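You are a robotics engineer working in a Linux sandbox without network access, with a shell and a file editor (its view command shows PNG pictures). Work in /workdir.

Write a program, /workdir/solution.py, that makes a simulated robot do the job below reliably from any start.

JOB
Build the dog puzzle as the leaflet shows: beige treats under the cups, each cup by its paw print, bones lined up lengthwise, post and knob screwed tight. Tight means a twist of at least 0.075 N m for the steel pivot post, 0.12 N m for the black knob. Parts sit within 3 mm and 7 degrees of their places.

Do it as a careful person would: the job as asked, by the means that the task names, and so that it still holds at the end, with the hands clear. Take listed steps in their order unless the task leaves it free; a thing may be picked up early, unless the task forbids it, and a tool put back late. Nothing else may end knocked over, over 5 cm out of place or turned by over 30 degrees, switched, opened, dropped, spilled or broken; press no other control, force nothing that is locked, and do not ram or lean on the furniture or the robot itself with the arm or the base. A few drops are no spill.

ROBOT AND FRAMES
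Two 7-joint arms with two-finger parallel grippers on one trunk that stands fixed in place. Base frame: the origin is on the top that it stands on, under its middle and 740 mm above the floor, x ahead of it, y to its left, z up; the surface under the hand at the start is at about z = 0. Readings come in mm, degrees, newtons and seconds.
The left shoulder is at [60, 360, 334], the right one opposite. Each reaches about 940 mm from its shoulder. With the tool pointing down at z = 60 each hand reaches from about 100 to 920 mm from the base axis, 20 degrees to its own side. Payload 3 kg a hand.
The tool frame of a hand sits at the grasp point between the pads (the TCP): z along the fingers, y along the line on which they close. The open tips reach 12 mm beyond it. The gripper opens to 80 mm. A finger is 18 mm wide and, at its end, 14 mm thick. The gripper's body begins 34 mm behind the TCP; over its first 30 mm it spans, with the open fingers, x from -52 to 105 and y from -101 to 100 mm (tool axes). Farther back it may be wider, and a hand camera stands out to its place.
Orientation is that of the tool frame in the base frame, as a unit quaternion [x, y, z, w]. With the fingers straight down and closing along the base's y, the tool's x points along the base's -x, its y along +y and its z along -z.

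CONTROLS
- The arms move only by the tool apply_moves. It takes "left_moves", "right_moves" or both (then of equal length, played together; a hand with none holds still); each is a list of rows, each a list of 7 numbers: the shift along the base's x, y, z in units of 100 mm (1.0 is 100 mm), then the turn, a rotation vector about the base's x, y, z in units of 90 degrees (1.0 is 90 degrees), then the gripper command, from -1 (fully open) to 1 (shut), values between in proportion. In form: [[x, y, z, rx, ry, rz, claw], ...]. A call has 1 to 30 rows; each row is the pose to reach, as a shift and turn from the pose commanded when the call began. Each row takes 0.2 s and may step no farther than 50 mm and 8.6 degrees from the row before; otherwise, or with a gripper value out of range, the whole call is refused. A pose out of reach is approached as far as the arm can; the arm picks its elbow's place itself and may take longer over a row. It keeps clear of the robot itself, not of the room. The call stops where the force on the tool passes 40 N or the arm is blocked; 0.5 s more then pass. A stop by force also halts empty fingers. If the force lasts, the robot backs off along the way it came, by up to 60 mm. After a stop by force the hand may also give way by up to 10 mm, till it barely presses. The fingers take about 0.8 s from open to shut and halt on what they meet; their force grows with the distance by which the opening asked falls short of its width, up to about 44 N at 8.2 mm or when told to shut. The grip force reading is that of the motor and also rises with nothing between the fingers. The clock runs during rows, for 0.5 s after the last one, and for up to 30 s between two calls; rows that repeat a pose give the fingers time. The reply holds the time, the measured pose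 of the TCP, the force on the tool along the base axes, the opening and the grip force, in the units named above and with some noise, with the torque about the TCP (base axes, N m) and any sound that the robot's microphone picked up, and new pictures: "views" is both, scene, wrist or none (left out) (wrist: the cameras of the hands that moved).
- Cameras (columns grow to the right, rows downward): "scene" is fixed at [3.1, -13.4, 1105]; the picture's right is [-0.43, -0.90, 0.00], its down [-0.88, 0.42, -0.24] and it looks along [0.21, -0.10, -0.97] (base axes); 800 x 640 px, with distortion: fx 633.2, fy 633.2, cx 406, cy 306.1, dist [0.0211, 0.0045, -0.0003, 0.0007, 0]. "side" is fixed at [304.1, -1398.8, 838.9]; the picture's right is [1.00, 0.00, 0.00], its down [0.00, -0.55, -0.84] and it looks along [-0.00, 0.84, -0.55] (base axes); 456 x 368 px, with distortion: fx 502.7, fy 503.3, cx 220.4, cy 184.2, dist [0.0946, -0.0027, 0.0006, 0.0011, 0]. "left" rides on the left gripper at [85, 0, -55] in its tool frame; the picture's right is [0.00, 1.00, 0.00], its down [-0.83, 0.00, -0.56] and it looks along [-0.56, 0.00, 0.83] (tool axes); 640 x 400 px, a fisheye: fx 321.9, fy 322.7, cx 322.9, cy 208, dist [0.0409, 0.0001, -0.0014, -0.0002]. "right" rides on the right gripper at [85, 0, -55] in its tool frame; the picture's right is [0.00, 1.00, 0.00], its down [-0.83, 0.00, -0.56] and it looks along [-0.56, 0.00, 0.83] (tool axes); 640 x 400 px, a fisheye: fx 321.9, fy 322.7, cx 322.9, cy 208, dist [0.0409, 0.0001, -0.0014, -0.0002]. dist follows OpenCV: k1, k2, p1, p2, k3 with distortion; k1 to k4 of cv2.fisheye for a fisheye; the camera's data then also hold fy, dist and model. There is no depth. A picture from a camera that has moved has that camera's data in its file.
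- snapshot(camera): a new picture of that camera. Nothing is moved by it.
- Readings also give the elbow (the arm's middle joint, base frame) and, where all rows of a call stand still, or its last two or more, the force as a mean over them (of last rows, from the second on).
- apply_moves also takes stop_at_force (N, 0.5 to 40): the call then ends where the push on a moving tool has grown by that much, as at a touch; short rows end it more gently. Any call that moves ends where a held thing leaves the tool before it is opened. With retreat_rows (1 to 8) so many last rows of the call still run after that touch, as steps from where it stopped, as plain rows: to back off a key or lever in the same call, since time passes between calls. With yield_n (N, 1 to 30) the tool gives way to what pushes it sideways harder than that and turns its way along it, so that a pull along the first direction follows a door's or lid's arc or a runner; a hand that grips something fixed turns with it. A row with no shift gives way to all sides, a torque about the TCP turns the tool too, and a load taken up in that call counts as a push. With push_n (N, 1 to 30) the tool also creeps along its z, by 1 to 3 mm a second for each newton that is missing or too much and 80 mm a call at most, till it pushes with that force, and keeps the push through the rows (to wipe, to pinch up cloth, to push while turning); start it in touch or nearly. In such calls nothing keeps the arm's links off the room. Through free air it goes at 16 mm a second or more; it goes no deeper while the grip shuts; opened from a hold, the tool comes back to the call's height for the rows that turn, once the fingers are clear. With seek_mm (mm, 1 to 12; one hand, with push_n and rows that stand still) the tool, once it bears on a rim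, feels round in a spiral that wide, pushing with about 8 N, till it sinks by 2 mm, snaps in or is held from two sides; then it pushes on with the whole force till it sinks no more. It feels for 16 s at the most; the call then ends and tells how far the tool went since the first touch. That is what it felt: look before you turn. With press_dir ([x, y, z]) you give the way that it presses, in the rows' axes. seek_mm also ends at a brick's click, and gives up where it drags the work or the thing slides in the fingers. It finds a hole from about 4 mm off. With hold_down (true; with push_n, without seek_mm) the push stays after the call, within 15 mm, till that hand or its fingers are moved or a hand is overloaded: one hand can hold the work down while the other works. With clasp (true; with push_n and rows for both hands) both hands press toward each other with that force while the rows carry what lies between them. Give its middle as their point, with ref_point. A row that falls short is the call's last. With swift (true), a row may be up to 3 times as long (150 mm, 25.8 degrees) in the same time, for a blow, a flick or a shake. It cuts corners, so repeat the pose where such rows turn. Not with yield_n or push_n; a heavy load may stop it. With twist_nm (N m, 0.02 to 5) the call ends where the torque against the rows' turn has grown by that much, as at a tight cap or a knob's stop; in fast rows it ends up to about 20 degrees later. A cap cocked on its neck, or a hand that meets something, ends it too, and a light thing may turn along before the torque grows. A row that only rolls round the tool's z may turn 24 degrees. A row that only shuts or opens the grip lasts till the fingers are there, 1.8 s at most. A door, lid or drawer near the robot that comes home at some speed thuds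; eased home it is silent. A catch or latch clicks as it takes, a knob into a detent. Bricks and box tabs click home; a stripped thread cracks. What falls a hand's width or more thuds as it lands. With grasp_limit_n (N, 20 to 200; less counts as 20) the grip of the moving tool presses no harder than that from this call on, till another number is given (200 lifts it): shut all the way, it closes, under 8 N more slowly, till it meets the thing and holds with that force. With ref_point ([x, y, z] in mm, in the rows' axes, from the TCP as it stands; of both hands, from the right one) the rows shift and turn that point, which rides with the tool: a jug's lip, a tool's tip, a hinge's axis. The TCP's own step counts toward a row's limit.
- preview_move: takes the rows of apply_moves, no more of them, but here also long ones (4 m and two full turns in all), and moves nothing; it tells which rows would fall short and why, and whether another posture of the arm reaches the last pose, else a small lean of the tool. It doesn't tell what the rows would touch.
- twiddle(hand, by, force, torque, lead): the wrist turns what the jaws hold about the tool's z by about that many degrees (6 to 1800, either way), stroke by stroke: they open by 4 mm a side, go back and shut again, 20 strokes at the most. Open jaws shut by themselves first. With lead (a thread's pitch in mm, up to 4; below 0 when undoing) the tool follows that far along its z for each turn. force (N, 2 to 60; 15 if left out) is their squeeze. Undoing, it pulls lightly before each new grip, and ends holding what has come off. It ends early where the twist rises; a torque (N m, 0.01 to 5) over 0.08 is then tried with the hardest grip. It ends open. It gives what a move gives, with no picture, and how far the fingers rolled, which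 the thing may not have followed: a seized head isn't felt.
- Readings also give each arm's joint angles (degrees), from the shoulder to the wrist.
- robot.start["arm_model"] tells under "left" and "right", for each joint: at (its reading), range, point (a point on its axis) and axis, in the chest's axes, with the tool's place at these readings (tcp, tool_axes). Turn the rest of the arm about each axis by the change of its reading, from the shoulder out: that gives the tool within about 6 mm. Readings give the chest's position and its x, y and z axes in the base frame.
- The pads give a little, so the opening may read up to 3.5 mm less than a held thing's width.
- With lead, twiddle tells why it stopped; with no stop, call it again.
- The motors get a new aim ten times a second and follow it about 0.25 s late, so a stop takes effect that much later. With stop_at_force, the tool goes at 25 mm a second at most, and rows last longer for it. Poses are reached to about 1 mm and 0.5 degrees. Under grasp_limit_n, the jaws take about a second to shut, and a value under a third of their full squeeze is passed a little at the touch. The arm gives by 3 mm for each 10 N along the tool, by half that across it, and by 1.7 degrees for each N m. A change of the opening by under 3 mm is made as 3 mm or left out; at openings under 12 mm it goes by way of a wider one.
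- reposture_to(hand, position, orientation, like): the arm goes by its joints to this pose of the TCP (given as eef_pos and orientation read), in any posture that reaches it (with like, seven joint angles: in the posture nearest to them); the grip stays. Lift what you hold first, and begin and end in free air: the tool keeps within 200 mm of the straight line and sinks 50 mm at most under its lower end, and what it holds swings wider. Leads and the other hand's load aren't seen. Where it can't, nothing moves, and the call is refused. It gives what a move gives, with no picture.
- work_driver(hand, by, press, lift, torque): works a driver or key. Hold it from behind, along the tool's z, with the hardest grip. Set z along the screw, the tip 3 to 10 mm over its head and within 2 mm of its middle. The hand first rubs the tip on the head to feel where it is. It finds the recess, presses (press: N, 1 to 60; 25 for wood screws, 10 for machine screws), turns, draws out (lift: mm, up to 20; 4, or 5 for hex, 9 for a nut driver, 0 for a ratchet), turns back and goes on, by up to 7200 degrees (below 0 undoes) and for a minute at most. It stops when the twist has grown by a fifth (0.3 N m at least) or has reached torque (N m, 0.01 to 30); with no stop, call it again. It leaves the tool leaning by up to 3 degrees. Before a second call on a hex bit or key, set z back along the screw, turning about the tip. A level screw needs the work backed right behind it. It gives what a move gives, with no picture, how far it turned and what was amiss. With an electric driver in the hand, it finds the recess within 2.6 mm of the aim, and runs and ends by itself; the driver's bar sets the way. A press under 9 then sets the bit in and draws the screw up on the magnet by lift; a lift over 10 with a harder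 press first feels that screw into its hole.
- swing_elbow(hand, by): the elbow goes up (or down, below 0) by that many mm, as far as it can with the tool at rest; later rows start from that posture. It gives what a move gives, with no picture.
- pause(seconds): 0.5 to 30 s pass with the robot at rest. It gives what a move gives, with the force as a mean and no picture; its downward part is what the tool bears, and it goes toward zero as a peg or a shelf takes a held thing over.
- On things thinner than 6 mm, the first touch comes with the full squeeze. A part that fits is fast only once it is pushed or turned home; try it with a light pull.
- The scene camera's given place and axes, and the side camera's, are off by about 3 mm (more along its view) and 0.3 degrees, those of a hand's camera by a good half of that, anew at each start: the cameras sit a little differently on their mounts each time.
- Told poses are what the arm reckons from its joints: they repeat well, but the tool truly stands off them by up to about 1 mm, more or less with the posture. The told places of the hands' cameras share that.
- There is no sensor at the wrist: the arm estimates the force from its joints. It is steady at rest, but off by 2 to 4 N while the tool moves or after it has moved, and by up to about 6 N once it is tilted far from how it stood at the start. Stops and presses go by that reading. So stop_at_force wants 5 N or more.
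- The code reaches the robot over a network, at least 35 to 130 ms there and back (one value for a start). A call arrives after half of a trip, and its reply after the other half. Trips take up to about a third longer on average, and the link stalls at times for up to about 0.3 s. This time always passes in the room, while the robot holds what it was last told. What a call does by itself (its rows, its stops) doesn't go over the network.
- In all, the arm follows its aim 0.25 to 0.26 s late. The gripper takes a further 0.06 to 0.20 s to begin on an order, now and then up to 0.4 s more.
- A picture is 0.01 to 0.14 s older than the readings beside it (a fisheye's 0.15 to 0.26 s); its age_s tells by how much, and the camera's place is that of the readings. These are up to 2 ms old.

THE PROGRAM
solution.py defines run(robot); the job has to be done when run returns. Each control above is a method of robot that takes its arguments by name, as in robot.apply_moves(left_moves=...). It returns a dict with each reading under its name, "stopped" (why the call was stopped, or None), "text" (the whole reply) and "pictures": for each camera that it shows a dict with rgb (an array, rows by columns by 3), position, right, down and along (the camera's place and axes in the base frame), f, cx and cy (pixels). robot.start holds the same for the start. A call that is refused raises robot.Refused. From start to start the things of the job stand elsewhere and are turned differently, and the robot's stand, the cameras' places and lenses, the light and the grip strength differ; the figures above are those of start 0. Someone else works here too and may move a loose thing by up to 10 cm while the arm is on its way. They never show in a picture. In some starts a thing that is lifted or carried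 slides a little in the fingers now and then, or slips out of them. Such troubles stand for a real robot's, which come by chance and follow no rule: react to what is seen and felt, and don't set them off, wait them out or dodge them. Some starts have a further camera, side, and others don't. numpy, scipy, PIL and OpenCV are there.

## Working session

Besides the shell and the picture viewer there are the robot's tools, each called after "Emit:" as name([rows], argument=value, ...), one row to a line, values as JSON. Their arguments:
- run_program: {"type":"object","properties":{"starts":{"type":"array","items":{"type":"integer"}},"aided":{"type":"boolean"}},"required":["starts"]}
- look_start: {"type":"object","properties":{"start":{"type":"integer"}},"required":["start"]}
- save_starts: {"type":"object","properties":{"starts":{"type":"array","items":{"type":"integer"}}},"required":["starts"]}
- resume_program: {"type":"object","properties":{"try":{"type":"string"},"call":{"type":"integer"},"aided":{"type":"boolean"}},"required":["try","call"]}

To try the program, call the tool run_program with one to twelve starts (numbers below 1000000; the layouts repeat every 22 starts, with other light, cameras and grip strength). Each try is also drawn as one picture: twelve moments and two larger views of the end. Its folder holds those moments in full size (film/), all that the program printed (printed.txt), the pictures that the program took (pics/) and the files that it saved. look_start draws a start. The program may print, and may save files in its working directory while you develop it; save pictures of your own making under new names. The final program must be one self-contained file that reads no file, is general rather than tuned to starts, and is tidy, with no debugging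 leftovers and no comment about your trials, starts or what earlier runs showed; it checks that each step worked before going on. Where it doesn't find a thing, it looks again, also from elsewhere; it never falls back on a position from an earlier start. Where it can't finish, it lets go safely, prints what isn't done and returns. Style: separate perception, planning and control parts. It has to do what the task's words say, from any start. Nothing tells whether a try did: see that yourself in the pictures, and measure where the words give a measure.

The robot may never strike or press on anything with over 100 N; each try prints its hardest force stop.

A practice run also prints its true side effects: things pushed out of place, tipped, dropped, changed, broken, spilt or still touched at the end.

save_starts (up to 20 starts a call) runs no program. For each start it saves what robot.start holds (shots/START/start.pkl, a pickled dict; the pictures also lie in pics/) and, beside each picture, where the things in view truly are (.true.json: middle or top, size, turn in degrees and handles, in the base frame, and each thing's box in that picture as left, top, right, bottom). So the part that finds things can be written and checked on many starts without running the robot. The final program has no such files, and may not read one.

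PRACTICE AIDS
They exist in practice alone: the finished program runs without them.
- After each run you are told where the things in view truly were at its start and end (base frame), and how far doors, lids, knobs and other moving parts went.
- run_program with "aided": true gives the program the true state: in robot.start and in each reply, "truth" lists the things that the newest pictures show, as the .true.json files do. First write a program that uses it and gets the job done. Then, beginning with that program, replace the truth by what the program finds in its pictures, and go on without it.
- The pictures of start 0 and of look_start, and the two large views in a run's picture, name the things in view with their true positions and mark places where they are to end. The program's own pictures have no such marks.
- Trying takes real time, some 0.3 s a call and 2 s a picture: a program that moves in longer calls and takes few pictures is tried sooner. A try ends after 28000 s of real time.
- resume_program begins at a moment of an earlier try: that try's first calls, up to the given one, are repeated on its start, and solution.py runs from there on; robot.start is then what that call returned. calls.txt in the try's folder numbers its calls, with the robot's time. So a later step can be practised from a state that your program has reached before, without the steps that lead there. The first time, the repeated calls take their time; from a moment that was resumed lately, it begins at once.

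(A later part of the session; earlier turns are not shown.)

```bash
cd /workdir && cat src/a_parts.py src/c_kin.py
```

```text
"""Build the dog puzzle of the leaflet with a two-armed robot.

The file has five parts: geometry and the catalogue of parts, perception,
planning, control, and the job itself.  Lengths are in mm, angles in degrees,
and a pose is a 4 x 4 matrix in the robot's base frame.
"""
import contextlib
import copy
import itertools
import re
from dataclasses import dataclass, replace

import cv2
import numpy as np
from scipy.spatial.transform import Rotation

# =============================================================================
# Geometry and the catalogue of parts
# =============================================================================

UP = np.array([0.0, 0.0, 1.0])


def frame(place=(0, 0, 0), turn=(0, 0, 0)):
    """The pose with this origin and this rotation vector."""
    pose = np.eye(4)
    pose[:3, :3] = Rotation.from_rotvec(np.asarray(turn, float), degrees=True).as_matrix()
    pose[:3, 3] = place
    return pose


def upright(place, yaw=0.0):
    return frame(place, (0, 0, yaw))


def shifted(pose, by):
    """The pose moved along the base's axes."""
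    return frame(by) @ pose


def carry(pose, points):
    """Points given in the axes of a pose, in the axes that the pose is given in."""
    return np.asarray(points, float) @ pose[:3, :3].T + pose[:3, 3]


def raised(pose, by):
    return shifted(pose, by * UP)


def inverse(pose):
    return np.linalg.inv(pose)


def origin(pose):
    return pose[..., :3, 3]


def yaw_of(pose):
    return np.degrees(np.arctan2(pose[1, 0], pose[0, 0]))


def tilt_of(pose):
    return np.degrees(np.arccos(np.clip(pose[2, 2], -1, 1)))


def motion(pose, other):
    """The shift and the rotation vector, in the base's axes, that lead from one pose to the other."""
    return origin(other) - origin(pose), Rotation.from_matrix(other[:3, :3] @ pose[:3, :3].T).as_rotvec(degrees=True)


def between(pose, other, share):
    shift, turn = motion(pose, other)
    return frame(origin(pose) + share * shift, share * turn) @ frame(-origin(pose)) @ pose


def stepped(start, poses, step, turn):
    """The way from the start through the poses, in steps of at most this many mm and degrees."""
    way = []
    for pose in poses:
        shift, twist = motion(start, pose)
        count = int(np.ceil(max(length(shift) / step, length(twist) / turn, 0.1)))
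        way += [between(start, pose, (k + 1) / count) for k in range(count)]
        start = pose
    return way


def wrapped(angle, period=360.0):
    return (angle + period / 2) % period - period / 2


def length(vectors):
    return np.linalg.norm(vectors, axis=-1)


def unit(vectors):
    return vectors / (length(vectors)[..., None] + 1e-12)


def apart(pose, other):
    """The level distance between two poses."""
    return length(origin(pose)[..., :2] - origin(other)[..., :2])


def lattice(*axes):
    """All combinations of the values on these axes, one to a row."""
    return np.stack(np.meshgrid(*axes, indexing="ij"), -1).reshape(-1, len(axes)).astype(float)


def oval(middle, half_x, half_y, count):
    angle = np.linspace(0, 2 * np.pi, count, endpoint=False)
    return np.add(middle, np.stack([half_x * np.cos(angle), half_y * np.sin(angle)], 1))


def circle(radius, count=32, middle=(0, 0)):
    return oval(middle, radius, radius, count)


def evened(loop, spacing):
    """A closed outline, evenly sampled."""
    loop = np.vstack([loop, loop[:1]])
    run = np.r_[0, np.cumsum(length(np.diff(loop, axis=0)))]
    at = np.linspace(0, run[-1], int(run[-1] / spacing), endpoint=False)
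    return np.stack([np.interp(at, run, loop[:, 0]), np.interp(at, run, loop[:, 1])], 1)


def mirrored(quarter):
    """The closed outline of which this is the quarter from +x round to +y."""
    half = np.vstack([quarter, np.multiply(quarter, (-1, 1))[::-1]])
    return np.vstack([half, -half])


def lifted(loop, z):
    return np.c_[loop, np.full(len(loop), float(z))]


def traced(loop, z):
    """The points of a level loop, with its direction at each of them."""
    return np.c_[lifted(loop, z), lifted(unit(np.roll(loop, -1, 0) - np.roll(loop, 1, 0)), 0)]


def placed_lines(pose, lines):
    return np.c_[carry(pose, lines[:, :3]), lines[:, 3:] @ pose[:3, :3].T]


class Shape:
    """A solid that stands on its origin.  It knows its outline from above and its visible edges."""

    def __init__(self, outline, height, holes, period):
        self.outline, self.height, self.period = outline, height, period
        self.radius = length(outline).max()
        self.box = np.array([(*outline.min(0), 0), (*outline.max(0), height)])
        step = max(3.0, self.radius / 9)
        axis = np.arange(-np.ceil(self.radius / step), np.ceil(self.radius / step) + 1) * step
        cells = lattice(axis, axis)
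        depth = self.depth(cells)
        for middle, radius in holes:
            depth = np.minimum(depth, length(cells - middle) - radius)
        outward = traced(outline, 0)[:, [4, 3]] * (1, -1)
        self.face = cells[depth > 1]
        self.halo = np.vstack([outline + gap * outward for gap in (4, 7)])[::1 + len(outline) // 50]

    def depth(self, points):
        """How far inside the outline these points lie; below 0 outside."""
        loop = self.outline.astype(np.float32)
        return np.array([cv2.pointPolygonTest(loop, (float(x), float(y)), True) for x, y in points[:, :2]])


class Turned(Shape):
    """A solid of revolution: (radius, z) from its foot up, the bore in its top and the socket in its foot."""

    def __init__(self, profile, bore=0.0, socket=0.0):
        self.profile = np.array(profile, float)
        radii, heights = self.profile.T
        super().__init__(circle(radii.max()), heights[-1], [((0, 0), bore)] if bore else [], 0)
        self.bore, self.socket, self.level = bore, socket, heights[radii == radii.max()].mean()
        self.rims = np.vstack([traced(circle(r, 40), z) for r, z in self.profile]
                              + [traced(circle(r, 24), z) for r, z in ((bore, self.height), (socket, 0)) if r])
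        levels = np.union1d(heights, np.arange(0, self.height, 8.0))
        self.skin = np.vstack([lifted(circle(self.radius_at(z), 16), z) for z in levels])
        self.rings = np.array([lifted(circle(r, 24), z) for r, z in self.profile])

    def radius_at(self, z):
        return np.interp(z, self.profile[:, 1], self.profile[:, 0], left=0, right=0)

    def edges(self, eye):
        """Points and directions of the rims and flanks that show from this place."""
        lines = [self.rims]
        bearing, distance = np.arctan2(eye[1], eye[0]), length(eye[:2]) + 1e-6
        for (r0, z0), (r1, z1) in zip(self.profile[:-1], self.profile[1:]):
            graze = (r0 + (r1 - r0) / (z1 - z0) * (eye[2] - z0)) / distance
            if abs(graze) < 1:
                count = max(2, int((z1 - z0) / 3))
                share = (np.arange(count)[:, None] + 0.5) / count
                for angle in (bearing - np.arccos(graze), bearing + np.arccos(graze)):
                    low, high = (np.array([r * np.cos(angle), r * np.sin(angle), z]) for r, z in ((r0, z0), (r1, z1)))
                    lines.append(np.c_[low + share * (high - low), np.tile(unit(high - low), (count, 1))])
        lines = np.vstack(lines)
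        sight = lines[:, None, :3] + unit(eye - lines[:, :3])[:, None] * np.arange(0.5, 50, 0.8)[:, None]
        return lines[~(length(sight[..., :2]) < self.radius_at(sight[..., 2]) - 0.15).any(1)]


class Toppled(Shape):
    """A solid of revolution that has tipped over toward -x, and the x at which the fingers take it."""

    def __init__(self, solid, tilt, held_at):
        tipped = frame(turn=(0, -tilt, 0))
        low, high = (extreme(carry(tipped, solid.skin), 0) for extreme in (np.min, np.max))
        self.solid, self.inner = solid, shifted(tipped, (-(low[0] + high[0]) / 2, 0, -low[2]))
        self.skin, self.rings = carry(self.inner, solid.skin), carry(self.inner, solid.rings)
        self.level, self.handle, self.bore = (high[2] - low[2]) / 2, carry(self.inner, held_at * UP)[0], solid.socket
        outline = evened(cv2.convexHull(np.float32(self.skin[:, :2]))[:, 0], 3.0)
        super().__init__(outline, high[2] - low[2], [], 360 if tilt < 180 else 0)

    def edges(self, eye):
        return placed_lines(self.inner, self.solid.edges(carry(inverse(self.inner), eye)))


class Slab(Shape):
    """A flat part: a quarter of its outline, its thickness, and the holes and prints on its top."""

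    def __init__(self, quarter, height, holes=(), prints=(), period=180):
        super().__init__(evened(mirrored(quarter), max(3.0, np.max(quarter) / 24)), height, holes, period)
        self.level = height
        self.foot = traced(self.outline, 0)
        self.rings = np.array([lifted(self.outline, z) for z in (0, height)])
        loops = [self.outline, *(circle(radius, 32, middle) for middle, radius in holes), *prints]
        self.top = np.vstack([traced(loop, height) for loop in loops])
        cells = lattice(*(np.arange(-size // 10, size // 10 + 1) * 10 for size in self.outline.max(0)))
        self.skin = np.vstack([lifted(self.outline[::2], z) for z in (0, height / 2)]
                              + [lifted(self.outline, height), lifted(cells[self.depth(cells) > 3], height)])

    def edges(self, eye):
        outward = self.foot[:, [4, 3]] * (1, -1)
        facing = (unit(eye - self.foot[:, :3])[:, :2] * outward).sum(1) > 0.2
        return np.vstack([self.top, self.foot[facing][::3]])


@dataclass(frozen=True)
class Tint:
    """The ranges of a surface's hue, saturation and brightness; the last is counted from the table's."""
    hue: tuple
    saturation: tuple
    light: tuple = (-3, 3)
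    pale: bool = False          # whether sunlight bleaches it to white


@dataclass(frozen=True, eq=False)
class Kind:
    """A sort of part: its looks, how many there are, and how it is held."""
    name: str
    shape: Shape
    tint: Tint
    count: int = 1
    grip_width: float = 0.0     # between the pads
    tip_height: float = 0.0     # of the finger tips over the part's foot
    grip_force: float = 200.0
    standing: "Kind" = None     # what a toppled part is when it has been stood up

    def toppled(self, tilt, held_at):
        return replace(self, shape=Toppled(self.shape, tilt, held_at), tip_height=2.0, standing=self)


BOARD_TOP = 30.0
WELLS = lattice((-122, 122), (-42, 42))
PAWS = lattice((-78, 78), (-58, 58))
PAW_PAD = np.array([0, -5.2])
PAW_TOES = ((-10.2, 2.2), (-3.8, 7.5), (3.8, 7.5), (10.2, 2.2))
PAW_PRINTS = ([oval(paw + PAW_PAD, 6.9, 5.7, 16) for paw in PAWS]
              + [oval(paw + toe, 2.6, 3.6, 8) for paw in PAWS for toe in PAW_TOES])
POCKETS = np.array([(-51.0, 0.0), (51.0, 0.0)])

BOARD_QUARTER = [(162, 0), *(circle(14, 24, (148, 68))[:7]), (0, 82)]
BOARD_HOLES = [((0, 0), 4.0), *((well, 25.5) for well in WELLS)]
BONE_QUARTER = [(72.5, 0), (75, 12), (75.5, 19), (74, 23), (70, 26), (62, 28.5), (52, 29), (20, 17), (0, 17)]
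BONE_BORE = ((0, 0), 6.5)
LOBE, LOBE_WIDTH = 57.0, 55.0       # where a bone is widest

BARE_BOARD = Slab(BOARD_QUARTER, BOARD_TOP, BOARD_HOLES)
PRINTED_BOARD = Slab(BOARD_QUARTER, BOARD_TOP, BOARD_HOLES, PAW_PRINTS)
TREAT = Turned([(10.9, 0), (12.4, 1.7), (12.4, 12.3), (10.2, 14.5)])
CUP = Turned([(25, 0), (25, 15.8), (22, 24.2), (11, 31.7), (11, 48), (8, 51.3)])
TREAT_BONE = Slab(BONE_QUARTER, 20, [BONE_BORE, *((pocket, 16.0) for pocket in POCKETS)])

WOOD = Tint((57, 77), (0.15, 0.8), (-0.7, 3), True)
BOARD = Kind("board", BARE_BOARD, WOOD)
BLOCK = Kind("post's block", Slab([(25, 0), (25, 25), (0, 25)], 34.5, period=90), WOOD)
POST = Kind("post", Turned([(4, 0), (4, 11.9), (6, 13.6), (6, 98.2), (4, 99.8), (4, 108.3)]), WOOD, 1, 12, 72)
BEIGE = Kind("beige treat", TREAT, Tint((62, 83), (0.25, 0.9), (-0.45, 3), True), 4, 25, 4, 20)
BROWN = Kind("brown treat", TREAT, Tint((34, 57), (0.25, 0.75), (-1.9, 0.4)), 4, 25, 4, 20)
CUPS = (Kind("red cup", CUP, Tint((23, 41), (0.64, 2.5)), 1, 22, 33),
        Kind("yellow cup", CUP, Tint((73, 90), (0.64, 2.5)), 1, 22, 33),
        Kind("green cup", CUP, Tint((120, 160), (0.28, 1.5)), 1, 22, 33),
        Kind("blue cup", CUP, Tint((232, 256), (0.52, 2.0)), 1, 22, 33))
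SPACER = Kind("spacer", Turned([(16, 0), (16, 14)], 6.3, 6.3), Tint((0, 360), (0, 0.17), (-0.6, 3), True), 1, 32, 3)
COLLAR = Kind("collar", Turned([(12, 0), (12, 14)], 6.3, 6.3), Tint((62, 92), (0.33, 1.6), (-2.2, 2)), 1, 24, 3)
KNOB = Kind("knob", Turned([(16.6, 0), (16.6, 21.3), (11.7, 29)], 0, 4.5), Tint((0, 360), (0, 0.19), (-2.5, -0.2)), 1, 33, 4)
ORANGE = Kind("orange bone", TREAT_BONE, Tint((50, 73), (0.5, 1.6), (-0.7, 3), True), 1, 34, 5)
TEAL = Kind("teal bone", TREAT_BONE, Tint((195, 220), (0.2, 1.5), (-0.7, 3)), 1, 34, 8)
WHITE = Kind("white bone", Slab(BONE_QUARTER, 14, [BONE_BORE]), Tint((0, 360), (0, 0.2), (0.3, 3), True), 1, 34, 3)
LOOSE_KINDS = (ORANGE, TEAL, WHITE, BLOCK, *CUPS, BEIGE, BROWN, SPACER, COLLAR, KNOB)
TOPPLED = {**{cup: [cup.toppled(115, 41)] for cup in CUPS},
           **{kind: [kind.toppled(90, 7)] for kind in (BEIGE, BROWN, SPACER, COLLAR)},
           KNOB: [KNOB.toppled(tilt, 12) for tilt in (90, 127, 180)]}

POST_IN_BLOCK = 6.2     # the height of its lower end
POST_TOP = 126.5        # when it is screwed in
THREAD_PITCH = 1.25


@dataclass(eq=False)
class Part:
    """One part, where it was last seen, and how convincingly."""
    kind: Kind
    pose: np.ndarray
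    score: float = 1.0

    @property
    def skin(self):
        return carry(self.pose, self.kind.shape.skin)


# =============================================================================
# Planning
# =============================================================================


def tool_poses(places, yaws, pitches):
    """Tool poses, in bulk.  At pitch 0 the fingers point down; above 0 the hand leans to its camera's side."""
    places = np.atleast_2d(places)
    angles = np.stack(np.broadcast_arrays(yaws, 180 - np.asarray(pitches), places[:, 0])[:2], 1)
    poses = np.tile(np.eye(4), (len(angles), 1, 1))
    poses[:, :3, :3] = Rotation.from_euler("ZY", angles, degrees=True).as_matrix()
    poses[:, :3, 3] = places
    return poses


def tool_pose(place, yaw=0.0, pitch=0.0):
    return tool_poses(place, yaw, pitch)[0]


def heading(tools):
    return np.degrees(np.arctan2(-tools[..., 0, 1], tools[..., 1, 1]))


def pitch_of(tool):
    return np.degrees(np.arctan2(-tool[2, 0], -tool[2, 2]))


def tip_drop(pitch):
    """How far the finger tips reach below the TCP."""
    return 12 * np.cos(np.radians(pitch)) + 9 * abs(np.sin(np.radians(pitch)))


def hand_boxes(opening):
    """The hand as boxes in tool axes, each (low, high); y counts to both sides.  The first two are the fingers."""
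    half = opening / 2
    return np.array([[(-10, half, -10), (10, half + 14, 12)],
                     [(-11, half, -38), (11, half + 27, -10)],
                     [(-23, -70, -105), (23, 70, -37)],         # the body
                     [(-19, -102, -105), (19, 102, -37)],
                     [(-52, -21, -110), (-20, 21, -49)],        # the box on its back
                     [(65, -22, -90), (105, 22, -43)],          # the camera
                     [(20, -12, -110), (70, 12, -80)],          # its bracket
                     [(-48, -48, -200), (48, 48, -105)]], float)


def corners(box):
    return lattice(*box.T)


def box_gaps(points, boxes):
    """How far points in tool axes lie outside each of these boxes of the hand; below 0 inside."""
    boxes, points = boxes.astype(np.float32), points.astype(np.float32)
    points[:, 1] = abs(points[:, 1])
    beyond = abs(points[:, None] - boxes.mean(1)) - (boxes[:, 1] - boxes[:, 0]) / 2
    return length(np.maximum(beyond, 0)) + np.minimum(beyond.max(-1), 0)


def stand_balls(shoulders):
    """The camera pole, which leans back, and the arms' bases as balls: their middles and radii."""
    pole = [(-0.2 * max(z - 60, 0), 0, z, 52 if z < 50 else 26) for z in range(10, 900, 30)]
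    bracket = [(x, 0, 90, 24) for x in (-45, 20, 45)]
    bases = [(x, y, z, 72 if z < 150 else 60) for x, y, _ in shoulders for z in range(30, 280, 40)]
    balls = np.array(pole + bracket + bases, float)
    return balls[:, :3], balls[:, 3]


OVERHANG = 102.0        # the radius of an arm's base above its foot
BASE_PLATE = np.array([(x, side * y, z) for side in (1, -1) for x, y, z in (
    (45, 60, 15), (10, 99, 0), (10, 99, 15), (-130, 82, 0), (-130, 82, 15), (-155, 45, 0), (-130, 45, 110), (0, 50, 140))])
POLE_BRACKET = lattice(np.linspace(-70, 71, 9), np.linspace(-26, 26, 4), (75, 90, 105))


def robot_stand(shoulders):
    """Points round the robot's fixed parts, with the margin that the robot itself keeps from its arms' bases."""
    solids = [lifted(circle(52), z) for z in (0, 22, 45)]
    solids += [lifted(circle(28, 16, (-0.2 * (z - 60), 0)), z) for z in range(60, 500, 20)]
    solids.append(POLE_BRACKET)
    for x, y, _ in shoulders:
        solids += [lifted(circle(np.interp(z, (25, 40, 145, 170), (94, OVERHANG, OVERHANG, 80)), 72, (x, y)), z) for z in range(0, 280, 10)]
        solids.append(lattice(np.arange(-154, -20, 14.5), (-104, 104), (0, 20, 40, 60)) + (x, y, 0))
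    return np.vstack(solids)


ELBOW_UP = (0, 10, 0, 120, 0, 50, 0)
CRAMPED = np.array([(0, 31, 35, 120, -17, 50, 0), (0, 52, 70, 120, -35, 50, 0),         # the elbow swung aside
                    (0, 75, 67, 162, -90, 110, 0),                                      # and folded
                    (0, 25, 20, 158, 140, -10, 0), (0, 25, -20, 158, 140, -10, 0)])     # the wrist turned over
BRANCHES = np.vstack([ELBOW_UP, CRAMPED, CRAMPED * (1, 1, -1, 1, -1, 1, 1)])


class Kinematics:
    """One arm's joints, from the robot's own model.  All methods take many postures at once."""

    UPPER_ARM, LOWER_ARM = slice(0, 8), slice(8, 22)     # among the balls

    def __init__(self, start, side):
        model = start["arm_model"][side]
        chest = frame(start["chest position"])
        chest[:3, :3] = np.array(start["chest axes"]).T
        self.at = np.array(model["at"], float)
        self.low, self.high = np.array(model["range"], float).T
        self.points = carry(chest, model["point"])
        self.axes = unit(np.array(model["axis"]) @ chest[:3, :3].T)
        self.tool = frame(start[side + "_eef_pos"], Rotation.from_quat(start[side + "_orientation"]).as_rotvec(degrees=True))
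        self.shoulder = self.points[0]
        self.cross = np.cross(np.eye(3)[None], self.axes[:, None])

    def chain(self, joints):
        """The tool's poses, and the points and axes of the joints."""
        angles = np.radians(joints - self.at)[..., None, None]
        turns = np.eye(3) + np.sin(angles) * self.cross + (1 - np.cos(angles)) * (self.cross @ self.cross)
        turn, shift = np.tile(np.eye(3), (len(joints), 1, 1)), np.zeros((len(joints), 3))
        points, axes = np.zeros((2, len(joints), 7, 3))
        for k in range(7):
            points[:, k], axes[:, k] = turn @ self.points[k] + shift, turn @ self.axes[k]
            turn = turn @ turns[:, k]
            shift = points[:, k] - turn @ self.points[k]
        links = np.tile(np.eye(4), (len(joints), 1, 1))
        links[:, :3, :3], links[:, :3, 3] = turn, shift
        return links @ self.tool, points, axes

    def errors(self, joints, goals):
        """What the tool lacks of its goals (in m and rad), and how the joints act on that."""
        tools, points, axes = self.chain(joints)
        turn = Rotation.from_matrix(goals[:, :3, :3] @ tools[:, :3, :3].transpose(0, 2, 1)).as_rotvec()
        slopes = np.concatenate([np.cross(axes, origin(tools)[:, None] - points) / 1000, axes], 2)
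        return np.c_[(origin(goals) - origin(tools)) / 1000, turn], slopes.transpose(0, 2, 1)

    def solve(self, goals, like=ELBOW_UP):
        """The postures that reach these poses with the elbow and the wrist lying as in the given ones."""
        def bearing(points):
            return np.degrees(np.arctan2(*(points - self.shoulder)[:, 1::-1].T))

        joints = np.zeros((len(goals), 7)) + like
        wrists = origin(goals) - 200 * goals[:, :3, 2]
        joints[:, 0] = wrapped(bearing(wrists) - bearing(self.chain(joints)[1][:, 6])) * self.axes[0, 2]
        tools, _, axes = self.chain(joints)
        joints[:, 6] += wrapped(heading(goals) - heading(tools)) * np.sign(axes[:, 6, 2])
        joints = self.follow(joints, goals, 16, held=[2])
        middle = (self.low[6] + self.high[6]) / 2
        joints[:, 6] = middle + wrapped(joints[:, 6] - middle)
        return joints

    def follow(self, joints, goals, rounds=8, held=()):
        """The postures that reach the goals from these with the least motion, as the robot's rows do."""
        for _ in range(rounds):
            error, slopes = self.errors(joints, goals)
            slopes[:, :, held] = 0
            back = slopes.transpose(0, 2, 1)
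            step = np.degrees(back @ np.linalg.solve(slopes @ back + 1e-5 * np.eye(6), error[..., None]))[..., 0]
            joints = joints + step / np.maximum(abs(step).max(1, keepdims=True) / 25, 1)
        return joints

    def leeway(self, joints, goals):
        """Degrees to the nearest joint limit or singular posture; -inf where the posture misses its goal."""
        low = np.maximum(self.low, [-180, -180, -180, 34, -180, -180, -360])      # the elbow is straight at 27
        room = np.minimum(np.minimum(joints - low, self.high - joints).min(-1), length(joints[..., [1, 5]]) / 1.5)
        return np.where(length(self.errors(joints, goals)[0]) < 2e-3, room, -np.inf)

    def balls(self, joints):
        """The middles of balls that enclose the arm and its hand, for each posture, and the balls' radii."""
        tools, points, axes = self.chain(np.atleast_2d(joints))
        shoulder, upper, elbow, wrist, flange = (points[:, k] for k in (0, 2, 3, 4, 6))
        across, along, tcp = tools[:, :3, 1], tools[:, :3, 2], origin(tools)
        bulge = -np.sign(self.shoulder[1]) * axes[:, 5]
        forearm = wrist - 380 * axes[:, 4] * np.sign(((wrist - elbow) * axes[:, 4]).sum(1, keepdims=True))
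        links = [(shoulder - 75 * axes[:, 1], shoulder + 75 * axes[:, 1], 3, 59),
                 (shoulder + (upper - shoulder) / 4, upper, 5, 62),
                 (elbow - 56 * axes[:, 3], elbow + 56 * axes[:, 3], 3, 60),
                 (forearm, wrist, 6, 62),
                 (0.6 * wrist + 0.4 * forearm + 60 * bulge, wrist + 80 * bulge, 3, 50),
                 (flange - 140 * along, flange - 20 * along, 3, 56),
                 (tcp - 70 * along - 68 * across, tcp - 70 * along + 68 * across, 4, 40),
                 (tcp - 64 * along + 85 * tools[:, :3, 0], tcp - 20 * along, 2, 36)]
        middles = np.concatenate([np.linspace(a, b, count, axis=1) for a, b, count, _ in links], 1)
        return middles, np.concatenate([[radius] * count for _, _, count, radius in links])
```

```bash
cd /workdir && cat src/d_plan.py
```

```text
PITCHES = (0, -8, 8, -16, 16, -24, 24, -31, 29, -38, -45)
FULL_OPENING = 80.0
HOVER = 75.0            # of the hand over its work, when it looks
CLUTTER = 40.0          # a travelling hand keeps clear of this height everywhere, for loose parts may have been moved
PAST_TABLE = np.array([(0, -40), (15, 80)])     # how far the arms may go past the table's edges, where the walls are
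PARKED = {"left": tool_pose((400, 330, 600)), "right": tool_pose((400, -330, 600))}


class Obstacles:
    """What a hand and its arm must keep clear of while the other arm is parked."""

    def __init__(self, world, arms, ignoring=()):
        parts = [part for part in world.parts() if not any(
            part.kind is other.kind and apart(part.pose, other.pose) < 15 for other in ignoring)]
        self.shoulders = shoulders = [arm.kinematics.shoulder for arm in arms]
        things = np.vstack([world.leaflet, *(part.skin for part in parts)])
        self.points = np.vstack([robot_stand(shoulders), things])
        tall, (middles, radii) = things[things[:, 2] > 70][::7], stand_balls(shoulders)
        self.fixed = np.vstack([tall, middles]), np.r_[np.full(len(tall), 10), radii]
        self.parked = {arm: other.kinematics.balls(other.parked_posture) for arm, other in zip(arms, arms[::-1])}
        self.walls = world.table + PAST_TABLE

    def from_walls(self, points):
        return np.minimum(points[..., :2] - self.walls[0], self.walls[1] - points[..., :2]).min(-1)

    def room(self, tools, opening, load=None, station=None, floor=0.0):
        """The least gap round the hand, and round a load (a part, placed in tool axes), at each of these poses.

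        At a station, what lies lower than the finger tips doesn't count against the fingers,
        and what stands on its axis (the post, under a part that goes over it) not at all.
        """
        boxes, points = hand_boxes(opening), self.points
        if station is not None:
            points = points[length(points[:, :2] - origin(station.pose)[:2]) > 8]
        spread = np.vstack([corners(box) * (1, side, 1) for box in boxes[0 if station is None else 2:] for side in (1, -1)])
        if load is not None:
            spread = np.vstack([spread, load.skin])
        gaps = []
        for tool in tools:
            near = points[abs(points - carry(tool, (0, 0, -60))).max(1) < 170]
            gap = box_gaps(carry(inverse(tool), near), boxes)
            if station is not None:
                gap[near[:, 2] < tool[2, 3] - tip_drop(pitch_of(tool)) - 0.5, :2] = np.inf
            if load is not None:
                gap = np.c_[gap, box_gaps(carry(inverse(tool @ load.pose), near), load.kind.shape.box[None])]
            outer = carry(tool, spread)
            gaps.append(min(gap.min(initial=60), outer[:, 2].min() - floor, self.from_walls(outer).min()))
        return np.array(gaps)

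    def arm_room(self, arm, postures):
        """For each posture, the least gap between the arm and the other arm or the room."""
        middles, radii = arm.kinematics.balls(postures)
        lower = Kinematics.LOWER_ARM
        gaps = [(np.minimum(self.from_walls(middles), middles[..., 2] - 45) - radii)[:, lower].min(1)]
        for link, (others, other_radii) in ((lower, self.fixed), (slice(None), self.parked[arm])):
            distances = length(middles[:, link, None] - np.expand_dims(others, -3))
            gaps.append((distances - radii[link, None] - other_radii).min((1, 2)))
        return np.min(gaps, 0)


def shortage(value, wanted, least):
    """A cost that grows from 0 at the wanted value to 10 at the least one, and forbids what is below."""
    return np.where(value < least, np.inf, 10 * np.clip((wanted - value) / (wanted - least), 0, 1) ** 2)


@dataclass(frozen=True)
class Grip:
    """How the hand takes a part.  The closing fingers bring it to their middle and square it up."""
    width: float            # between the pads
    pitch: float
    offset: float = 0.0     # of the TCP from the part's middle, along the pads
    side: float = 0.0       # and across them
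    skew: float = 0.0
    tip: float = 0.0        # the change of pitch on the way, which stands a toppled part up

    @property
    def closed(self):
        return Grip(self.width, self.pitch + self.tip, 0 if self.tip else self.offset)

    @property
    def cost(self):
        return min(abs(self.offset), 6) + abs(self.side) / 2 + abs(wrapped(self.skew, 180)) / 2 + bool(self.tip) * abs(90 - abs(self.tip))


def list_grips(kind, rough=False):
    """The grips for a kind of part.  Rough ones will do where it is only shifted on the table."""
    width = kind.grip_width
    if kind.standing:
        turns = [*itertools.product((29, 16, 0), (-45, -55, -65)), *itertools.product((-45, -31), (29, 38))]
        return [Grip(width, start, kind.shape.handle, skew=180 * (end > start), tip=end - start) for start, end in turns if rough]
    grips = [Grip(width, pitch) for pitch in PITCHES]
    if kind.shape.period and rough:
        grips += [Grip(LOBE_WIDTH, pitch, offset) for pitch in PITCHES for offset in (-LOBE, LOBE)]
        grips += [Grip(width, pitch, skew=skew) for pitch in PITCHES for skew in (-22, 22)]
    elif not kind.shape.period and kind is not POST:
        side = (FULL_OPENING - 2 * kind.shape.radius) / 2 - 3.5
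        grips += [Grip(width, pitch, offset, way * side) for pitch in (13, 20, 25, 29) for offset, way in ((-6, 0), (-9, -1), (-9, 1))]
    return grips


def centred(kind, hold):
    """Where a part ends up between the pads once they have closed on it, with its x square to them."""
    axis, across = unit(hold[:3, 2] * (1, 0, 1)), (0, np.copysign(1, hold[1, 1]), 0)
    middle = carry(hold, (kind.tip_height + 12) * UP) * (1, 0, 1)
    pose = frame(middle - (kind.tip_height + 12) * axis)
    pose[:3, :3] = np.stack([np.cross(across, axis), across, axis], 1)
    return pose


@dataclass
class Stance:
    """A pose of the tool at its work, and the arm's posture over it."""
    cost: float
    tool: np.ndarray
    posture: np.ndarray


@dataclass
class Station:
    """Where a part is to be taken or set down, told by the part's pose there."""
    kind: Kind
    pose: np.ndarray
    gap: float = 7.0        # between the part and each open finger

    def opening(self, grip):
        return FULL_OPENING if grip.side or grip.skew % 180 else grip.width + 2 * self.gap

    def tools(self, grip):
        """The poses in which the tool can hold the part here."""
        yaws = np.arange(0, 360, self.kind.shape.period or (5 if grip.offset else 15))
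        aside = np.exp(1j * np.radians(yaws)) * complex(grip.offset, grip.side)
        places = lifted(np.c_[aside.real, aside.imag], self.kind.tip_height + tip_drop(grip.pitch))
        return self.pose @ tool_poses(places, yaws + grip.skew, grip.pitch)

    def stances(self, arm, grip, obstacles):
        """The stances that the arm can take here with this grip, the cheapest first."""
        tools, kinematics = self.tools(grip), arm.kinematics
        load = carry(inverse(tools[0]) @ self.pose, self.kind.shape.skin)
        if box_gaps(load, hand_boxes(self.opening(grip))[0 if grip.skew else 2:]).min() < 3:
            return []
        cramps = 2 * shortage(obstacles.room(tools, self.opening(grip), station=self), 15, 2.5)
        tools, cramps = tools[cramps < np.inf], cramps[cramps < np.inf]
        if not len(tools):
            return []
        near_base = min(length(origin(self.pose)[:2] - shoulder[:2]) for shoulder in obstacles.shoulders) < 330
        branches = BRANCHES if near_base else BRANCHES[:1]
        goals = np.tile(tools, (len(branches), 1, 1))
        low = kinematics.solve(goals, np.repeat(branches, len(tools), 0))
        high = kinematics.follow(low, raised(goals, HOVER))
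        costs = np.tile(cramps, len(branches)) + abs(low[:, 2]) / 14 + abs(low[:, 4]) // 110 * 12 + shortage(np.minimum(
            kinematics.leeway(low, goals), kinematics.leeway(high, raised(goals, HOVER))), 15, 3)
        open_ = costs < np.inf
        if open_.any():
            costs[open_] += shortage(np.minimum(*(obstacles.arm_room(arm, part[open_]) for part in (low, high))), 25, 2)
        best = costs.reshape(len(branches), -1).argmin(0) * len(tools) + np.arange(len(tools))
        return sorted((Stance(costs[k], goals[k], high[k]) for k in best if costs[k] < np.inf), key=lambda stance: stance.cost)


@dataclass
class Transfer:
    """A way for one arm to bring a part from one station to another."""
    cost: float
    arm: "Arm"
    grip: Grip
    pick: Stance
    place: Stance


def list_transfers(arms, source, target, obstacles, grips):
    """Yields the transfers between two stations that reach and obstacles allow, the cheapest first."""
    lean_cost = 0.8 if source.kind in (POST, KNOB) else 0.25
    choices = [(lean_cost * abs(grip.pitch) + grip.cost + 2 * arm.parked, arm, grip)
               for arm in arms for grip in grips]
    waiting = []
    for base, arm, grip in sorted(choices, key=lambda choice: choice[0]):
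        while waiting and waiting[0].cost <= base:
            yield waiting.pop(0)
        picks = source.stances(arm, grip, obstacles)
        places = target.stances(arm, grip.closed, obstacles) if picks else []
        for pick in picks if places else []:
            ends = [Transfer(base + pick.cost + place.cost + travel_cost(arm.joints, pick.posture, place.posture),
                             arm, grip, pick, place) for place in places]
            waiting += sorted(ends, key=lambda transfer: transfer.cost)[::3 if len(ends) > 4 else 1][:3]
        waiting.sort(key=lambda transfer: transfer.cost)
    yield from waiting


def travel_cost(*postures):
    return abs(np.diff(postures, axis=0)).max(1).sum() / 80


def screwing_cost(posture):
    """Screwing wants the last joint in the middle of its range, and the elbow neither folded up nor swung aside."""
    return abs(posture[6] + 45) / 12 + max(posture[3] - 155, 0) * 1.5 + abs(posture[2]) / 10


def retreats(arm, posture, shoulders):
    """Postures on the way from this one up and into the open: (the distance gone, the postures passed)."""
    kinematics = arm.kinematics
    tool = kinematics.chain(posture[None])[0][0]
    from_base = min(((origin(tool) - shoulder) * (1, 1, 0) for shoulder in shoulders), key=length)
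    to_middle = np.array([380, np.clip(tool[1, 3], -150, 150), tool[2, 3]]) - origin(tool)
    way_out = unit(from_base if length(from_base) < 280 else to_middle)
    yield 0, []
    for rise, pull in ((50, 0), (40, 70), (110, 0), (100, 130), (60, 200), (200, 100)):
        goal = shifted(tool, rise * UP + pull * way_out)[None]
        via = kinematics.follow(posture[None], goal, 12)
        if kinematics.leeway(via, goal)[0] > 1:
            yield rise + pull, [via[0]]
    for back, unfold in ((5, 12), (12, 25), (0, 35), (25, 15)):
        via = posture - (0, back, 0, unfold, 0, 0, 0)
        if via[3] > 40:
            yield 30 + length(origin(kinematics.chain(via[None])[0][0]) - origin(tool)), [via]


def plan_route(arm, start, goal, obstacles, opening, load=None, detour=0):
    """Postures to pass, each along a straight line in the joints, from one posture to another.  None if no way is clear.

    With a detour, the way leaves and nears its ends from at least that far off.
    """
    def gaps(postures):
        tools = arm.kinematics.chain(postures)[0]
        return np.c_[obstacles.room(tools, opening, load, floor=CLUTTER), obstacles.arm_room(arm, postures)]

    def clear(one, other):
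        key = one.tobytes(), other.tobytes()
        if key not in known:
            postures = np.linspace(one, other, 3 + int(length((other - one) * (1, 1, 1, 1, 0.5, 0.5, 0.25)) / 2.5))
            nearness = np.stack([np.exp(-abs(postures - end).max(1, keepdims=True) / 40) for end in (start, goal)])
            wanted = np.maximum(usual - (nearness * lacks[:, None]).max(0), np.minimum(at_ends.min(0), 4) - 2)
            known[key] = all((gaps(postures[k::4]) > wanted[k::4]).all() for k in range(3, -1, -1) if k < len(postures))
        return known[key]

    known, usual, at_ends = {}, np.array([25, 8]), gaps(np.array([start, goal]))
    lacks = np.maximum(usual + 3 - at_ends, 0) * 1.3
    detours = itertools.product(*([way for way in retreats(arm, end, obstacles.shoulders) if way[0] >= detour] for end in (start, goal)))
    for (_, outward), (_, inward) in sorted(detours, key=lambda pair: pair[0][0] + pair[1][0]):
        route = [start, *outward, *inward, goal]
        if all(clear(one, other) for one, other in zip(route, route[1:])):
            return route[1:]
    return None


def gentle_legs(kinematics, start, end):
    """A straight move of the joints, cut into legs on which the tool neither strays nor sags much."""
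    places = origin(kinematics.chain(np.linspace(start, end, 9))[0])
    stray = length(places - np.linspace(places[0], places[-1], 9)).max()
    if stray < 110 and min(places[0, 2], places[-1, 2]) - places[:, 2].min() < 25:
        return [end]
    middle = (start + end) / 2
    return gentle_legs(kinematics, start, middle) + gentle_legs(kinematics, middle, end)


@dataclass
class Errand:
    """The next thing to do: take this part to this station."""
    part: Part
    transfer: Transfer
    station: Station
    staging: bool = False       # whether it is only set down there, to be taken anew
    quarry: Part = None         # a treat at that station, to be slid out from there under the cup that is taken
    path: list = None           # the cup's poses for that


def scoops(place, outward):
    """Ways for a cup to get over a treat beside an arm's base: the cup's poses, and the side to which it can slide on.

    Where the rim has no room behind the treat, the cup comes in askew and its low side draws the treat off the base.
    """
    yield [upright(place + out * outward + z * UP) for out, z in ((12, 24), (6.5, 20), (6.5, 2.5))], outward
    for along in (np.cross(UP, outward), np.cross(outward, UP)):
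        yield [frame(place + out * outward + ahead * along + z * UP, 20 * np.cross(along, UP))
               for out, ahead, z in ((22, -14, 30), (14, -14, 24), (14, -14, 14), (14, 14, 13), (14, 14, 10))], along


class Planner:
    """Chooses which part is taken next, by which arm, and how."""

    def __init__(self, world, arms):
        self.world, self.arms = world, arms
        self.failed = []        # the arms and tool poses that have been tried in vain

    def obstacles(self, *ignoring):
        return Obstacles(self.world, self.arms, ignoring)

    def from_bases(self, pose):
        """The level offset of a pose from the nearer arm's base."""
        return min(((origin(pose) - arm.kinematics.shoulder) * (1, 1, 0) for arm in self.arms), key=length)

    def way_out(self, part):
        """The level shift that frees a part from under the overhang of an arm's base, so that it can be lifted."""
        offsets = [self.from_bases(frame(point)) for point in carry(part.pose, lifted(part.kind.shape.outline, 0))]
        nearest = min(offsets, key=length)
        return unit(nearest) * max(0, OVERHANG - length(nearest))

    @staticmethod
    def among(tried, arm, tool):
        return any(owner is arm and max(map(length, motion(other, tool))) < 9 for owner, other in tried)

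    def workable(self, source, target, grips, ignoring=(), patience=30, suits=bool):
        """The best transfer that suits, has clear ways and hasn't failed before, or None."""
        with_part, without_part, tried = self.obstacles(), self.obstacles(source, *ignoring), list(self.failed)
        for transfer in list_transfers(self.arms, source, target, without_part, grips):
            arm, pick, place = transfer.arm, transfer.pick, transfer.place
            if self.among(tried, arm, pick.tool) or self.among(tried, arm, place.tool) or not suits(transfer):
                continue
            load = Part(source.kind, centred(source.kind, inverse(pick.tool) @ source.pose))
            if not plan_route(arm, arm.joints, pick.posture, with_part, max(arm.width, source.opening(transfer.grip))):
                tried.append((arm, pick.tool))
            elif plan_route(arm, pick.posture, place.posture, without_part, transfer.grip.width, load):
                return transfer
            patience -= 1
            if not patience:
                break
        return None

    def errand(self, parts, target):
        """The way to get one of these parts to the target or, failing that, to where it is easier to take."""
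        parts = sorted(parts, key=lambda part: (-min(230, length(self.from_bases(part.pose))), apart(part.pose, target.pose)))
        for way, part in itertools.product((self.direct, self.raked, self.staged), parts):
            errand = way(part, target)
            if errand:
                return errand
        raise Setback(f"no arm can take the {target.kind.name} where it lies")

    def direct(self, part, target):
        transfer = self.workable(Station(part.kind, part.pose), target, list_grips(part.kind))
        return transfer and Errand(part, transfer, target)

    def handy(self, kind, pose, target, obstacles):
        """Whether a part that lay here could well be brought to the target."""
        transfers = list_transfers(self.arms, Station(kind, pose), target, obstacles, list_grips(kind)[:len(PITCHES)])
        return any(transfer.cost < 40 for transfer in itertools.islice(transfers, 1))

    def staged(self, part, target):
        """Set the part down on the way, for another grip or the other arm."""
        source, obstacles = Station(part.kind, part.pose), self.obstacles(part)
        grips = [grip for grip in list_grips(part.kind, True) if any(source.stances(arm, grip, obstacles) for arm in self.arms)]
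        for station in self.free_stations(Part(target.kind, part.pose), obstacles)[:60:3] if grips and part.kind is not POST else []:
            if self.handy(target.kind, station.pose, target, obstacles):
                transfer = self.workable(source, station, grips, patience=5)
                if transfer:
                    return Errand(part, transfer, station, staging=True)
        return None

    def free_stations(self, part, obstacles):
        """Free places on the table where one arm can set a part down for either arm to take up, the handiest first."""
        shape, board = part.kind.shape, self.world.board.pose
        spots = lattice(np.arange(170, 520, 25), board[1, 3] + np.arange(-550, 451, 25))
        low = obstacles.points[obstacles.points[:, 2] < 110, :2]
        stations = []
        for spot, yaw in itertools.product(spots, (0, 45, 90, 135) if shape.period else (0,)):
            pose = upright((*spot, 0), yaw)
            outline = carry(pose, lifted(np.vstack([shape.outline[::6], (0, 0)]), 0))[:, :2]
            gap = length(low[abs(low - spot).max(1) < shape.radius + 45, None] - outline).min(initial=45)
            if gap > 22:
                strain = sum(((length(spot - arm.kinematics.shoulder[:2]) - 520) / 120) ** 2 for arm in self.arms)
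                stations.append((strain + (45 - gap) / 5 + apart(pose, part.pose) / 300, Station(part.kind, pose, 5.0)))
        return [station for _, station in sorted(stations, key=lambda pair: pair[0])]

    def raked(self, part, target):
        """Slide a treat out of a nook under a cup, which the hand can hold from higher up and farther off."""
        cups = [cup for kind in CUPS for cup in self.world.best(kind) if cup.kind is kind and part.kind.shape is TREAT]
        cups.sort(key=lambda cup: -min(300, length(self.from_bases(cup.pose))))
        grips = [Grip(CUPS[0].grip_width, pitch, offset) for pitch in (0, 16, 24, 30, 36) for offset in (0, -7)]
        obstacles = self.obstacles(part)

        def clear_path(transfer):
            kinematics, place = transfer.arm.kinematics, transfer.place
            for path in paths:
                tools = np.array(stepped(path[0], [*path, raised(path[-1], HOVER)], 12, 90)) @ inverse(path[0]) @ place.tool
                postures = kinematics.follow(np.tile(place.posture, (len(tools), 1)), tools)
                if kinematics.leeway(postures, tools).min() > 4 and obstacles.room(tools, transfer.grip.width).min() > 2.5:
                    return path
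            return None

        for way, side in scoops(origin(part.pose), unit(self.from_bases(part.pose))) if cups else []:
            paths = self.slides(way, side, obstacles)
            for cup in cups if paths else []:
                station = Station(cup.kind, way[0], 0.0)
                transfer = self.workable(Station(cup.kind, cup.pose), station, grips, [part], 10, clear_path)
                if transfer:
                    return Errand(cup, transfer, station, quarry=part, path=clear_path(transfer))
        return None

    def slides(self, way, side, obstacles):
        """The paths on which a cup can slide on from the end of a way into the open, the best first."""
        low, found = obstacles.points[obstacles.points[:, 2] < 25, :2], []
        for slide in np.vstack([lifted(circle(reach, 18), 0) for reach in (30, 45, 60, 90, 130)]):
            path = [*way, shifted(way[-1], slide)]
            gaps = length(low[:, None] - origin(np.array(stepped(way[0], path, 8, 90)))[:, :2]).min(0) - CUP.radius
            before, after = (length(self.from_bases(pose)) for pose in path[-2:])
            if gaps.min() > 2 and unit(slide) @ side > -0.2 and after - before > 0.4 * length(slide):
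                found.append((max(200 - after, 0) + max(25 - gaps[-1], 0) + length(slide) / 5, path))
        return [path for _, path in sorted(found, key=lambda pair: pair[0])]

    def stance(self, arms, station, grip, load=None, extra=lambda stance: 0):
        """The best arm and stance at a station that there is a way to."""
        obstacles = self.obstacles(station)
        choices = [(stance.cost + extra(stance) + 2 * arm.parked + travel_cost(arm.joints, stance.posture), arm, stance)
                   for arm in arms for stance in station.stances(arm, grip, obstacles) if not self.among(self.failed, arm, stance.tool)]
        for _, arm, stance in sorted(choices, key=lambda choice: choice[0])[:12]:
            if plan_route(arm, arm.joints, stance.posture, obstacles, arm.width, load):
                return arm, stance
        raise Setback(f"no hand can get to the place of the {station.kind.name}")

    def lookouts(self, spot, height):
        """Yields arms and stances for looking down at a spot on the table from this height, the handiest first."""
        found, obstacles = [], self.obstacles()
        for arm, (aside, pitch) in itertools.product(self.arms, ((0, -15), (110, 0))):
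            yaws = np.arange(0, 360, 30.0)
            tools = tool_poses(lifted(spot + circle(aside, len(yaws)), height), yaws, pitch)
            postures = arm.kinematics.solve(tools)
            costs = (shortage(arm.kinematics.leeway(postures, tools), 20, 8) + shortage(obstacles.arm_room(arm, postures), 40, 12)
                     + shortage(obstacles.room(tools, FULL_OPENING), 50, 25) + aside / 30 + 4 * arm.parked)
            found += [(arm, Stance(cost + travel_cost(arm.joints, posture), tool, posture))
                      for cost, tool, posture in zip(costs, tools, postures) if cost < np.inf]
        for arm, stance in sorted(found, key=lambda pair: pair[1].cost)[:5]:
            if plan_route(arm, arm.joints, stance.posture, obstacles, arm.width):
                yield arm, stance
```

```bash
cd /workdir && cat src/e_control.py
```

```text
# =============================================================================
# Control
# =============================================================================


class Setback(Exception):
    """A step didn't work; it may be tried again."""


class Declined(Setback):
    """The robot refused a call; nothing has moved."""


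class Dropped(Setback):
    """The part left the fingers."""


class Displaced(Setback):
    """The puzzle isn't where it was."""


def slipped(stopped):
    return "left the tool" in (stopped or "")


class Body:
    """The robot as a whole: its last readings, its two arms, and the calls that move them."""

    def __init__(self, robot):
        self.robot, self.readings = robot, robot.start
        self.arms = [Arm(self, side) for side in ("left", "right")]

    def call(self, control, **arguments):
        try:
            self.readings = getattr(self.robot, control)(**arguments)
        except self.robot.Refused as refusal:
            raise Declined(f"{control} was refused: {refusal}") from refusal
        return self.readings

    def play(self, ways, look=False, **guards):
        """Run the arms through these poses, a row to each.  Returns why that was stopped, or None."""
        count = max(map(len, ways.values()))
        ways = {arm: way + way[-1:] * (count - len(way) + 2 * look) for arm, way in ways.items()}
        while True:
            size = min(arm.rows_in_reach(way) for arm, way in ways.items())
            final = size == len(next(iter(ways.values())))
            moves = {arm.side + "_moves": arm.rows(way[:size]) for arm, way in ways.items()}
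            stopped = self.call("apply_moves", **moves, **guards, views="wrist" if look and final else "none")["stopped"]
            short = [arm for arm, way in ways.items() if not arm.arrived(way[size - 1], stopped or "push_n" in guards)]
            if slipped(stopped):
                raise Dropped("the part slipped out of the fingers")
            if short and not stopped and "push_n" not in guards:
                stopped = "the arm fell short"
            if stopped or final:
                return stopped
            ways = {arm: way[size:] for arm, way in ways.items()}

    def view(self, picture, mount=NO_MOUNT_ERROR, cast=None, riding=None):
        """A picture as a view, with the robot itself ruled out."""
        view = View(picture, mount, cast)
        view.cover_balls(*stand_balls([arm.kinematics.shoulder for arm in self.arms]))
        view.cover(POLE_BRACKET)
        for arm in self.arms:
            view.cover(BASE_PLATE + arm.kinematics.shoulder * (1, 1, 0))
            (middles,), radii = arm.kinematics.balls(arm.joints)
            links = Kinematics.UPPER_ARM if arm is riding else slice(None)
            view.cover_balls(middles[links], radii[links])
            boxes = hand_boxes(arm.width)
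            slices = [np.array([(-23, y, -50), (23, y + 34, -36)]) for y in np.arange(-102, 102, 34)]
            boxes = [*boxes[:2], *(boxes[:2] * (1, -1, 1)), *(slices if arm is riding else boxes[2:])]
            for box in boxes:
                view.cover(carry(arm.pose, corners(box)))
        return view


class Arm:
    """One arm with its hand and its camera."""

    def __init__(self, body, side):
        self.body, self.side = body, side
        self.kinematics = Kinematics(body.readings, side)
        self.parked_posture = self.kinematics.solve(PARKED[side][None])[0]
        self.aim = self.pose
        self.opening = FULL_OPENING
        self.mount, self.cast = NO_MOUNT_ERROR, None

    def reading(self, name):
        return self.body.readings[f"{self.side}_{name}"]

    @property
    def pose(self):
        return frame(self.reading("eef_pos"), Rotation.from_quat(self.reading("orientation")).as_rotvec(degrees=True))

    @property
    def joints(self):
        return np.array(self.reading("joint angles"), float)

    @property
    def width(self):
        return self.reading("gripper_width")

    @property
    def parked(self):
        return length(origin(self.aim) - origin(PARKED[self.side])) < 30

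    def rows(self, way):
        claw = 1 - 2 * self.opening / FULL_OPENING
        return [np.r_[shift / 100, turn / 90, claw].tolist() for shift, turn in (motion(self.aim, pose) for pose in way)]

    def rows_in_reach(self, way):
        """How many of these poses fit into one call."""
        turns = [length(motion(self.aim, pose)[1]) for pose in way[:30]]
        return next((k for k, turn in enumerate(turns) if turn > 165), len(turns))

    def arrived(self, aim, interrupted):
        """Keep track of the commanded pose, which the rows count from, and tell whether the tool got there."""
        there = max(map(length, motion(aim, self.pose))) < 4
        self.aim = between(aim, self.pose, 0.4) if there and not interrupted else self.pose
        return there

    def way(self, poses, step=45.0):
        """The rows for a path, which rests for one row at each sharp corner."""
        way, before = [], self.aim
        for pose, after in zip(poses, [*poses[1:], poses[-1]]):
            way += stepped(before, [pose], step, 8.0)
            come, go = origin(pose) - origin(before), origin(after) - origin(pose)
            if min(length(come), length(go)) > 3 and unit(come) @ unit(go) < 0.5:
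                way.append(pose)
            before = pose
        return way

    def go(self, *poses, step=45.0, look=False):
        """Move through free air; with look, return the view from there."""
        stopped = self.body.play({self: self.way(poses, step)}, look)
        if stopped:
            raise Setback(f"the {self.side} arm was stopped: {stopped}")
        return self.last_view() if look else None

    def feel(self, *poses, step=2.5, force=6.0, look=False):
        """Move slowly and stop at a touch.  Returns whether the tool was held up."""
        return bool(self.body.play({self: self.way(poses, step)}, look, stop_at_force=force))

    def seek(self, reach, force):
        """Press down and feel round for a hole."""
        self.body.play({self: [self.aim] * 3}, push_n=force, seek_mm=reach, press_dir=[0, 0, -1])

    def set_fingers(self, opening, force=None):
        self.opening = opening
        self.body.play({self: [self.aim] * 2}, **({"grasp_limit_n": force} if force else {}))

    def last_view(self):
        view = self.body.view(self.body.readings["pictures"][self.side], self.mount, self.cast, self)
        self.cast = view.cast = view.find_cast() if self.cast is None else self.cast
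        return view

    def look(self):
        self.body.play({self: [self.aim]}, look=True)
        return self.last_view()

    def leeway_at(self, pose):
        """The room left to the joints if the tool went straight to this pose."""
        return self.kinematics.leeway(self.kinematics.follow(self.joints[None], pose[None]), pose[None])[0]

    def can_reach(self, *poses):
        """Whether the robot's own preview finds the way through these poses in reach."""
        return "fall short" not in self.body.robot.preview_move(**{self.side + "_moves": self.rows(poses)})["text"]

    def swing(self, route, goal):
        """Move by the joints through these postures; the last one stands for the goal."""
        legs = [leg for start, end in zip([self.joints, *route], route) for leg in gentle_legs(self.kinematics, start, end)]
        for posture, pose in zip(legs, [*self.kinematics.chain(np.array(legs))[0][:-1], goal]):
            try:
                stopped = self.body.call("reposture_to", hand=self.side, position=origin(pose).tolist(), like=posture.tolist(),
                                         orientation=Rotation.from_matrix(pose[:3, :3]).as_quat().tolist())["stopped"]
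            except Declined:
                self.steer(posture, pose)
                continue
            if not self.arrived(pose, stopped) or stopped:
                raise (Dropped if slipped(stopped) else Setback)(f"the {self.side} arm was stopped: {stopped}")

    def steer(self, posture, goal):
        """Lead the tool by rows along the track of a move of the joints, if the elbow will then go the same way."""
        track = [*self.kinematics.chain(np.linspace(self.joints, posture, 7)[1:-1])[0], goal]
        joints = self.joints[None]
        for tool in track:
            joints = self.kinematics.follow(joints, tool[None])
        note("steer", posture - self.joints, joints[0] - posture)
        if abs(joints - posture).max() > 12 or not self.can_reach(*track):
            raise Declined(f"the {self.side} arm can't take that posture")
        self.go(*track, step=25)
        note("steered", self.joints - posture)

    def twiddle(self, by, torque):
        """Screw what is between the fingers downward.  Returns whether it came tight, and how far the fingers turned."""
        reply = self.body.call("twiddle", hand=self.side, by=by, force=20, torque=torque, lead=THREAD_PITCH)
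        self.aim, self.opening = self.pose, self.width
        return "rose to the torque" in (reply["stopped"] or "") + reply["text"], reply["fingers rolled"]
```

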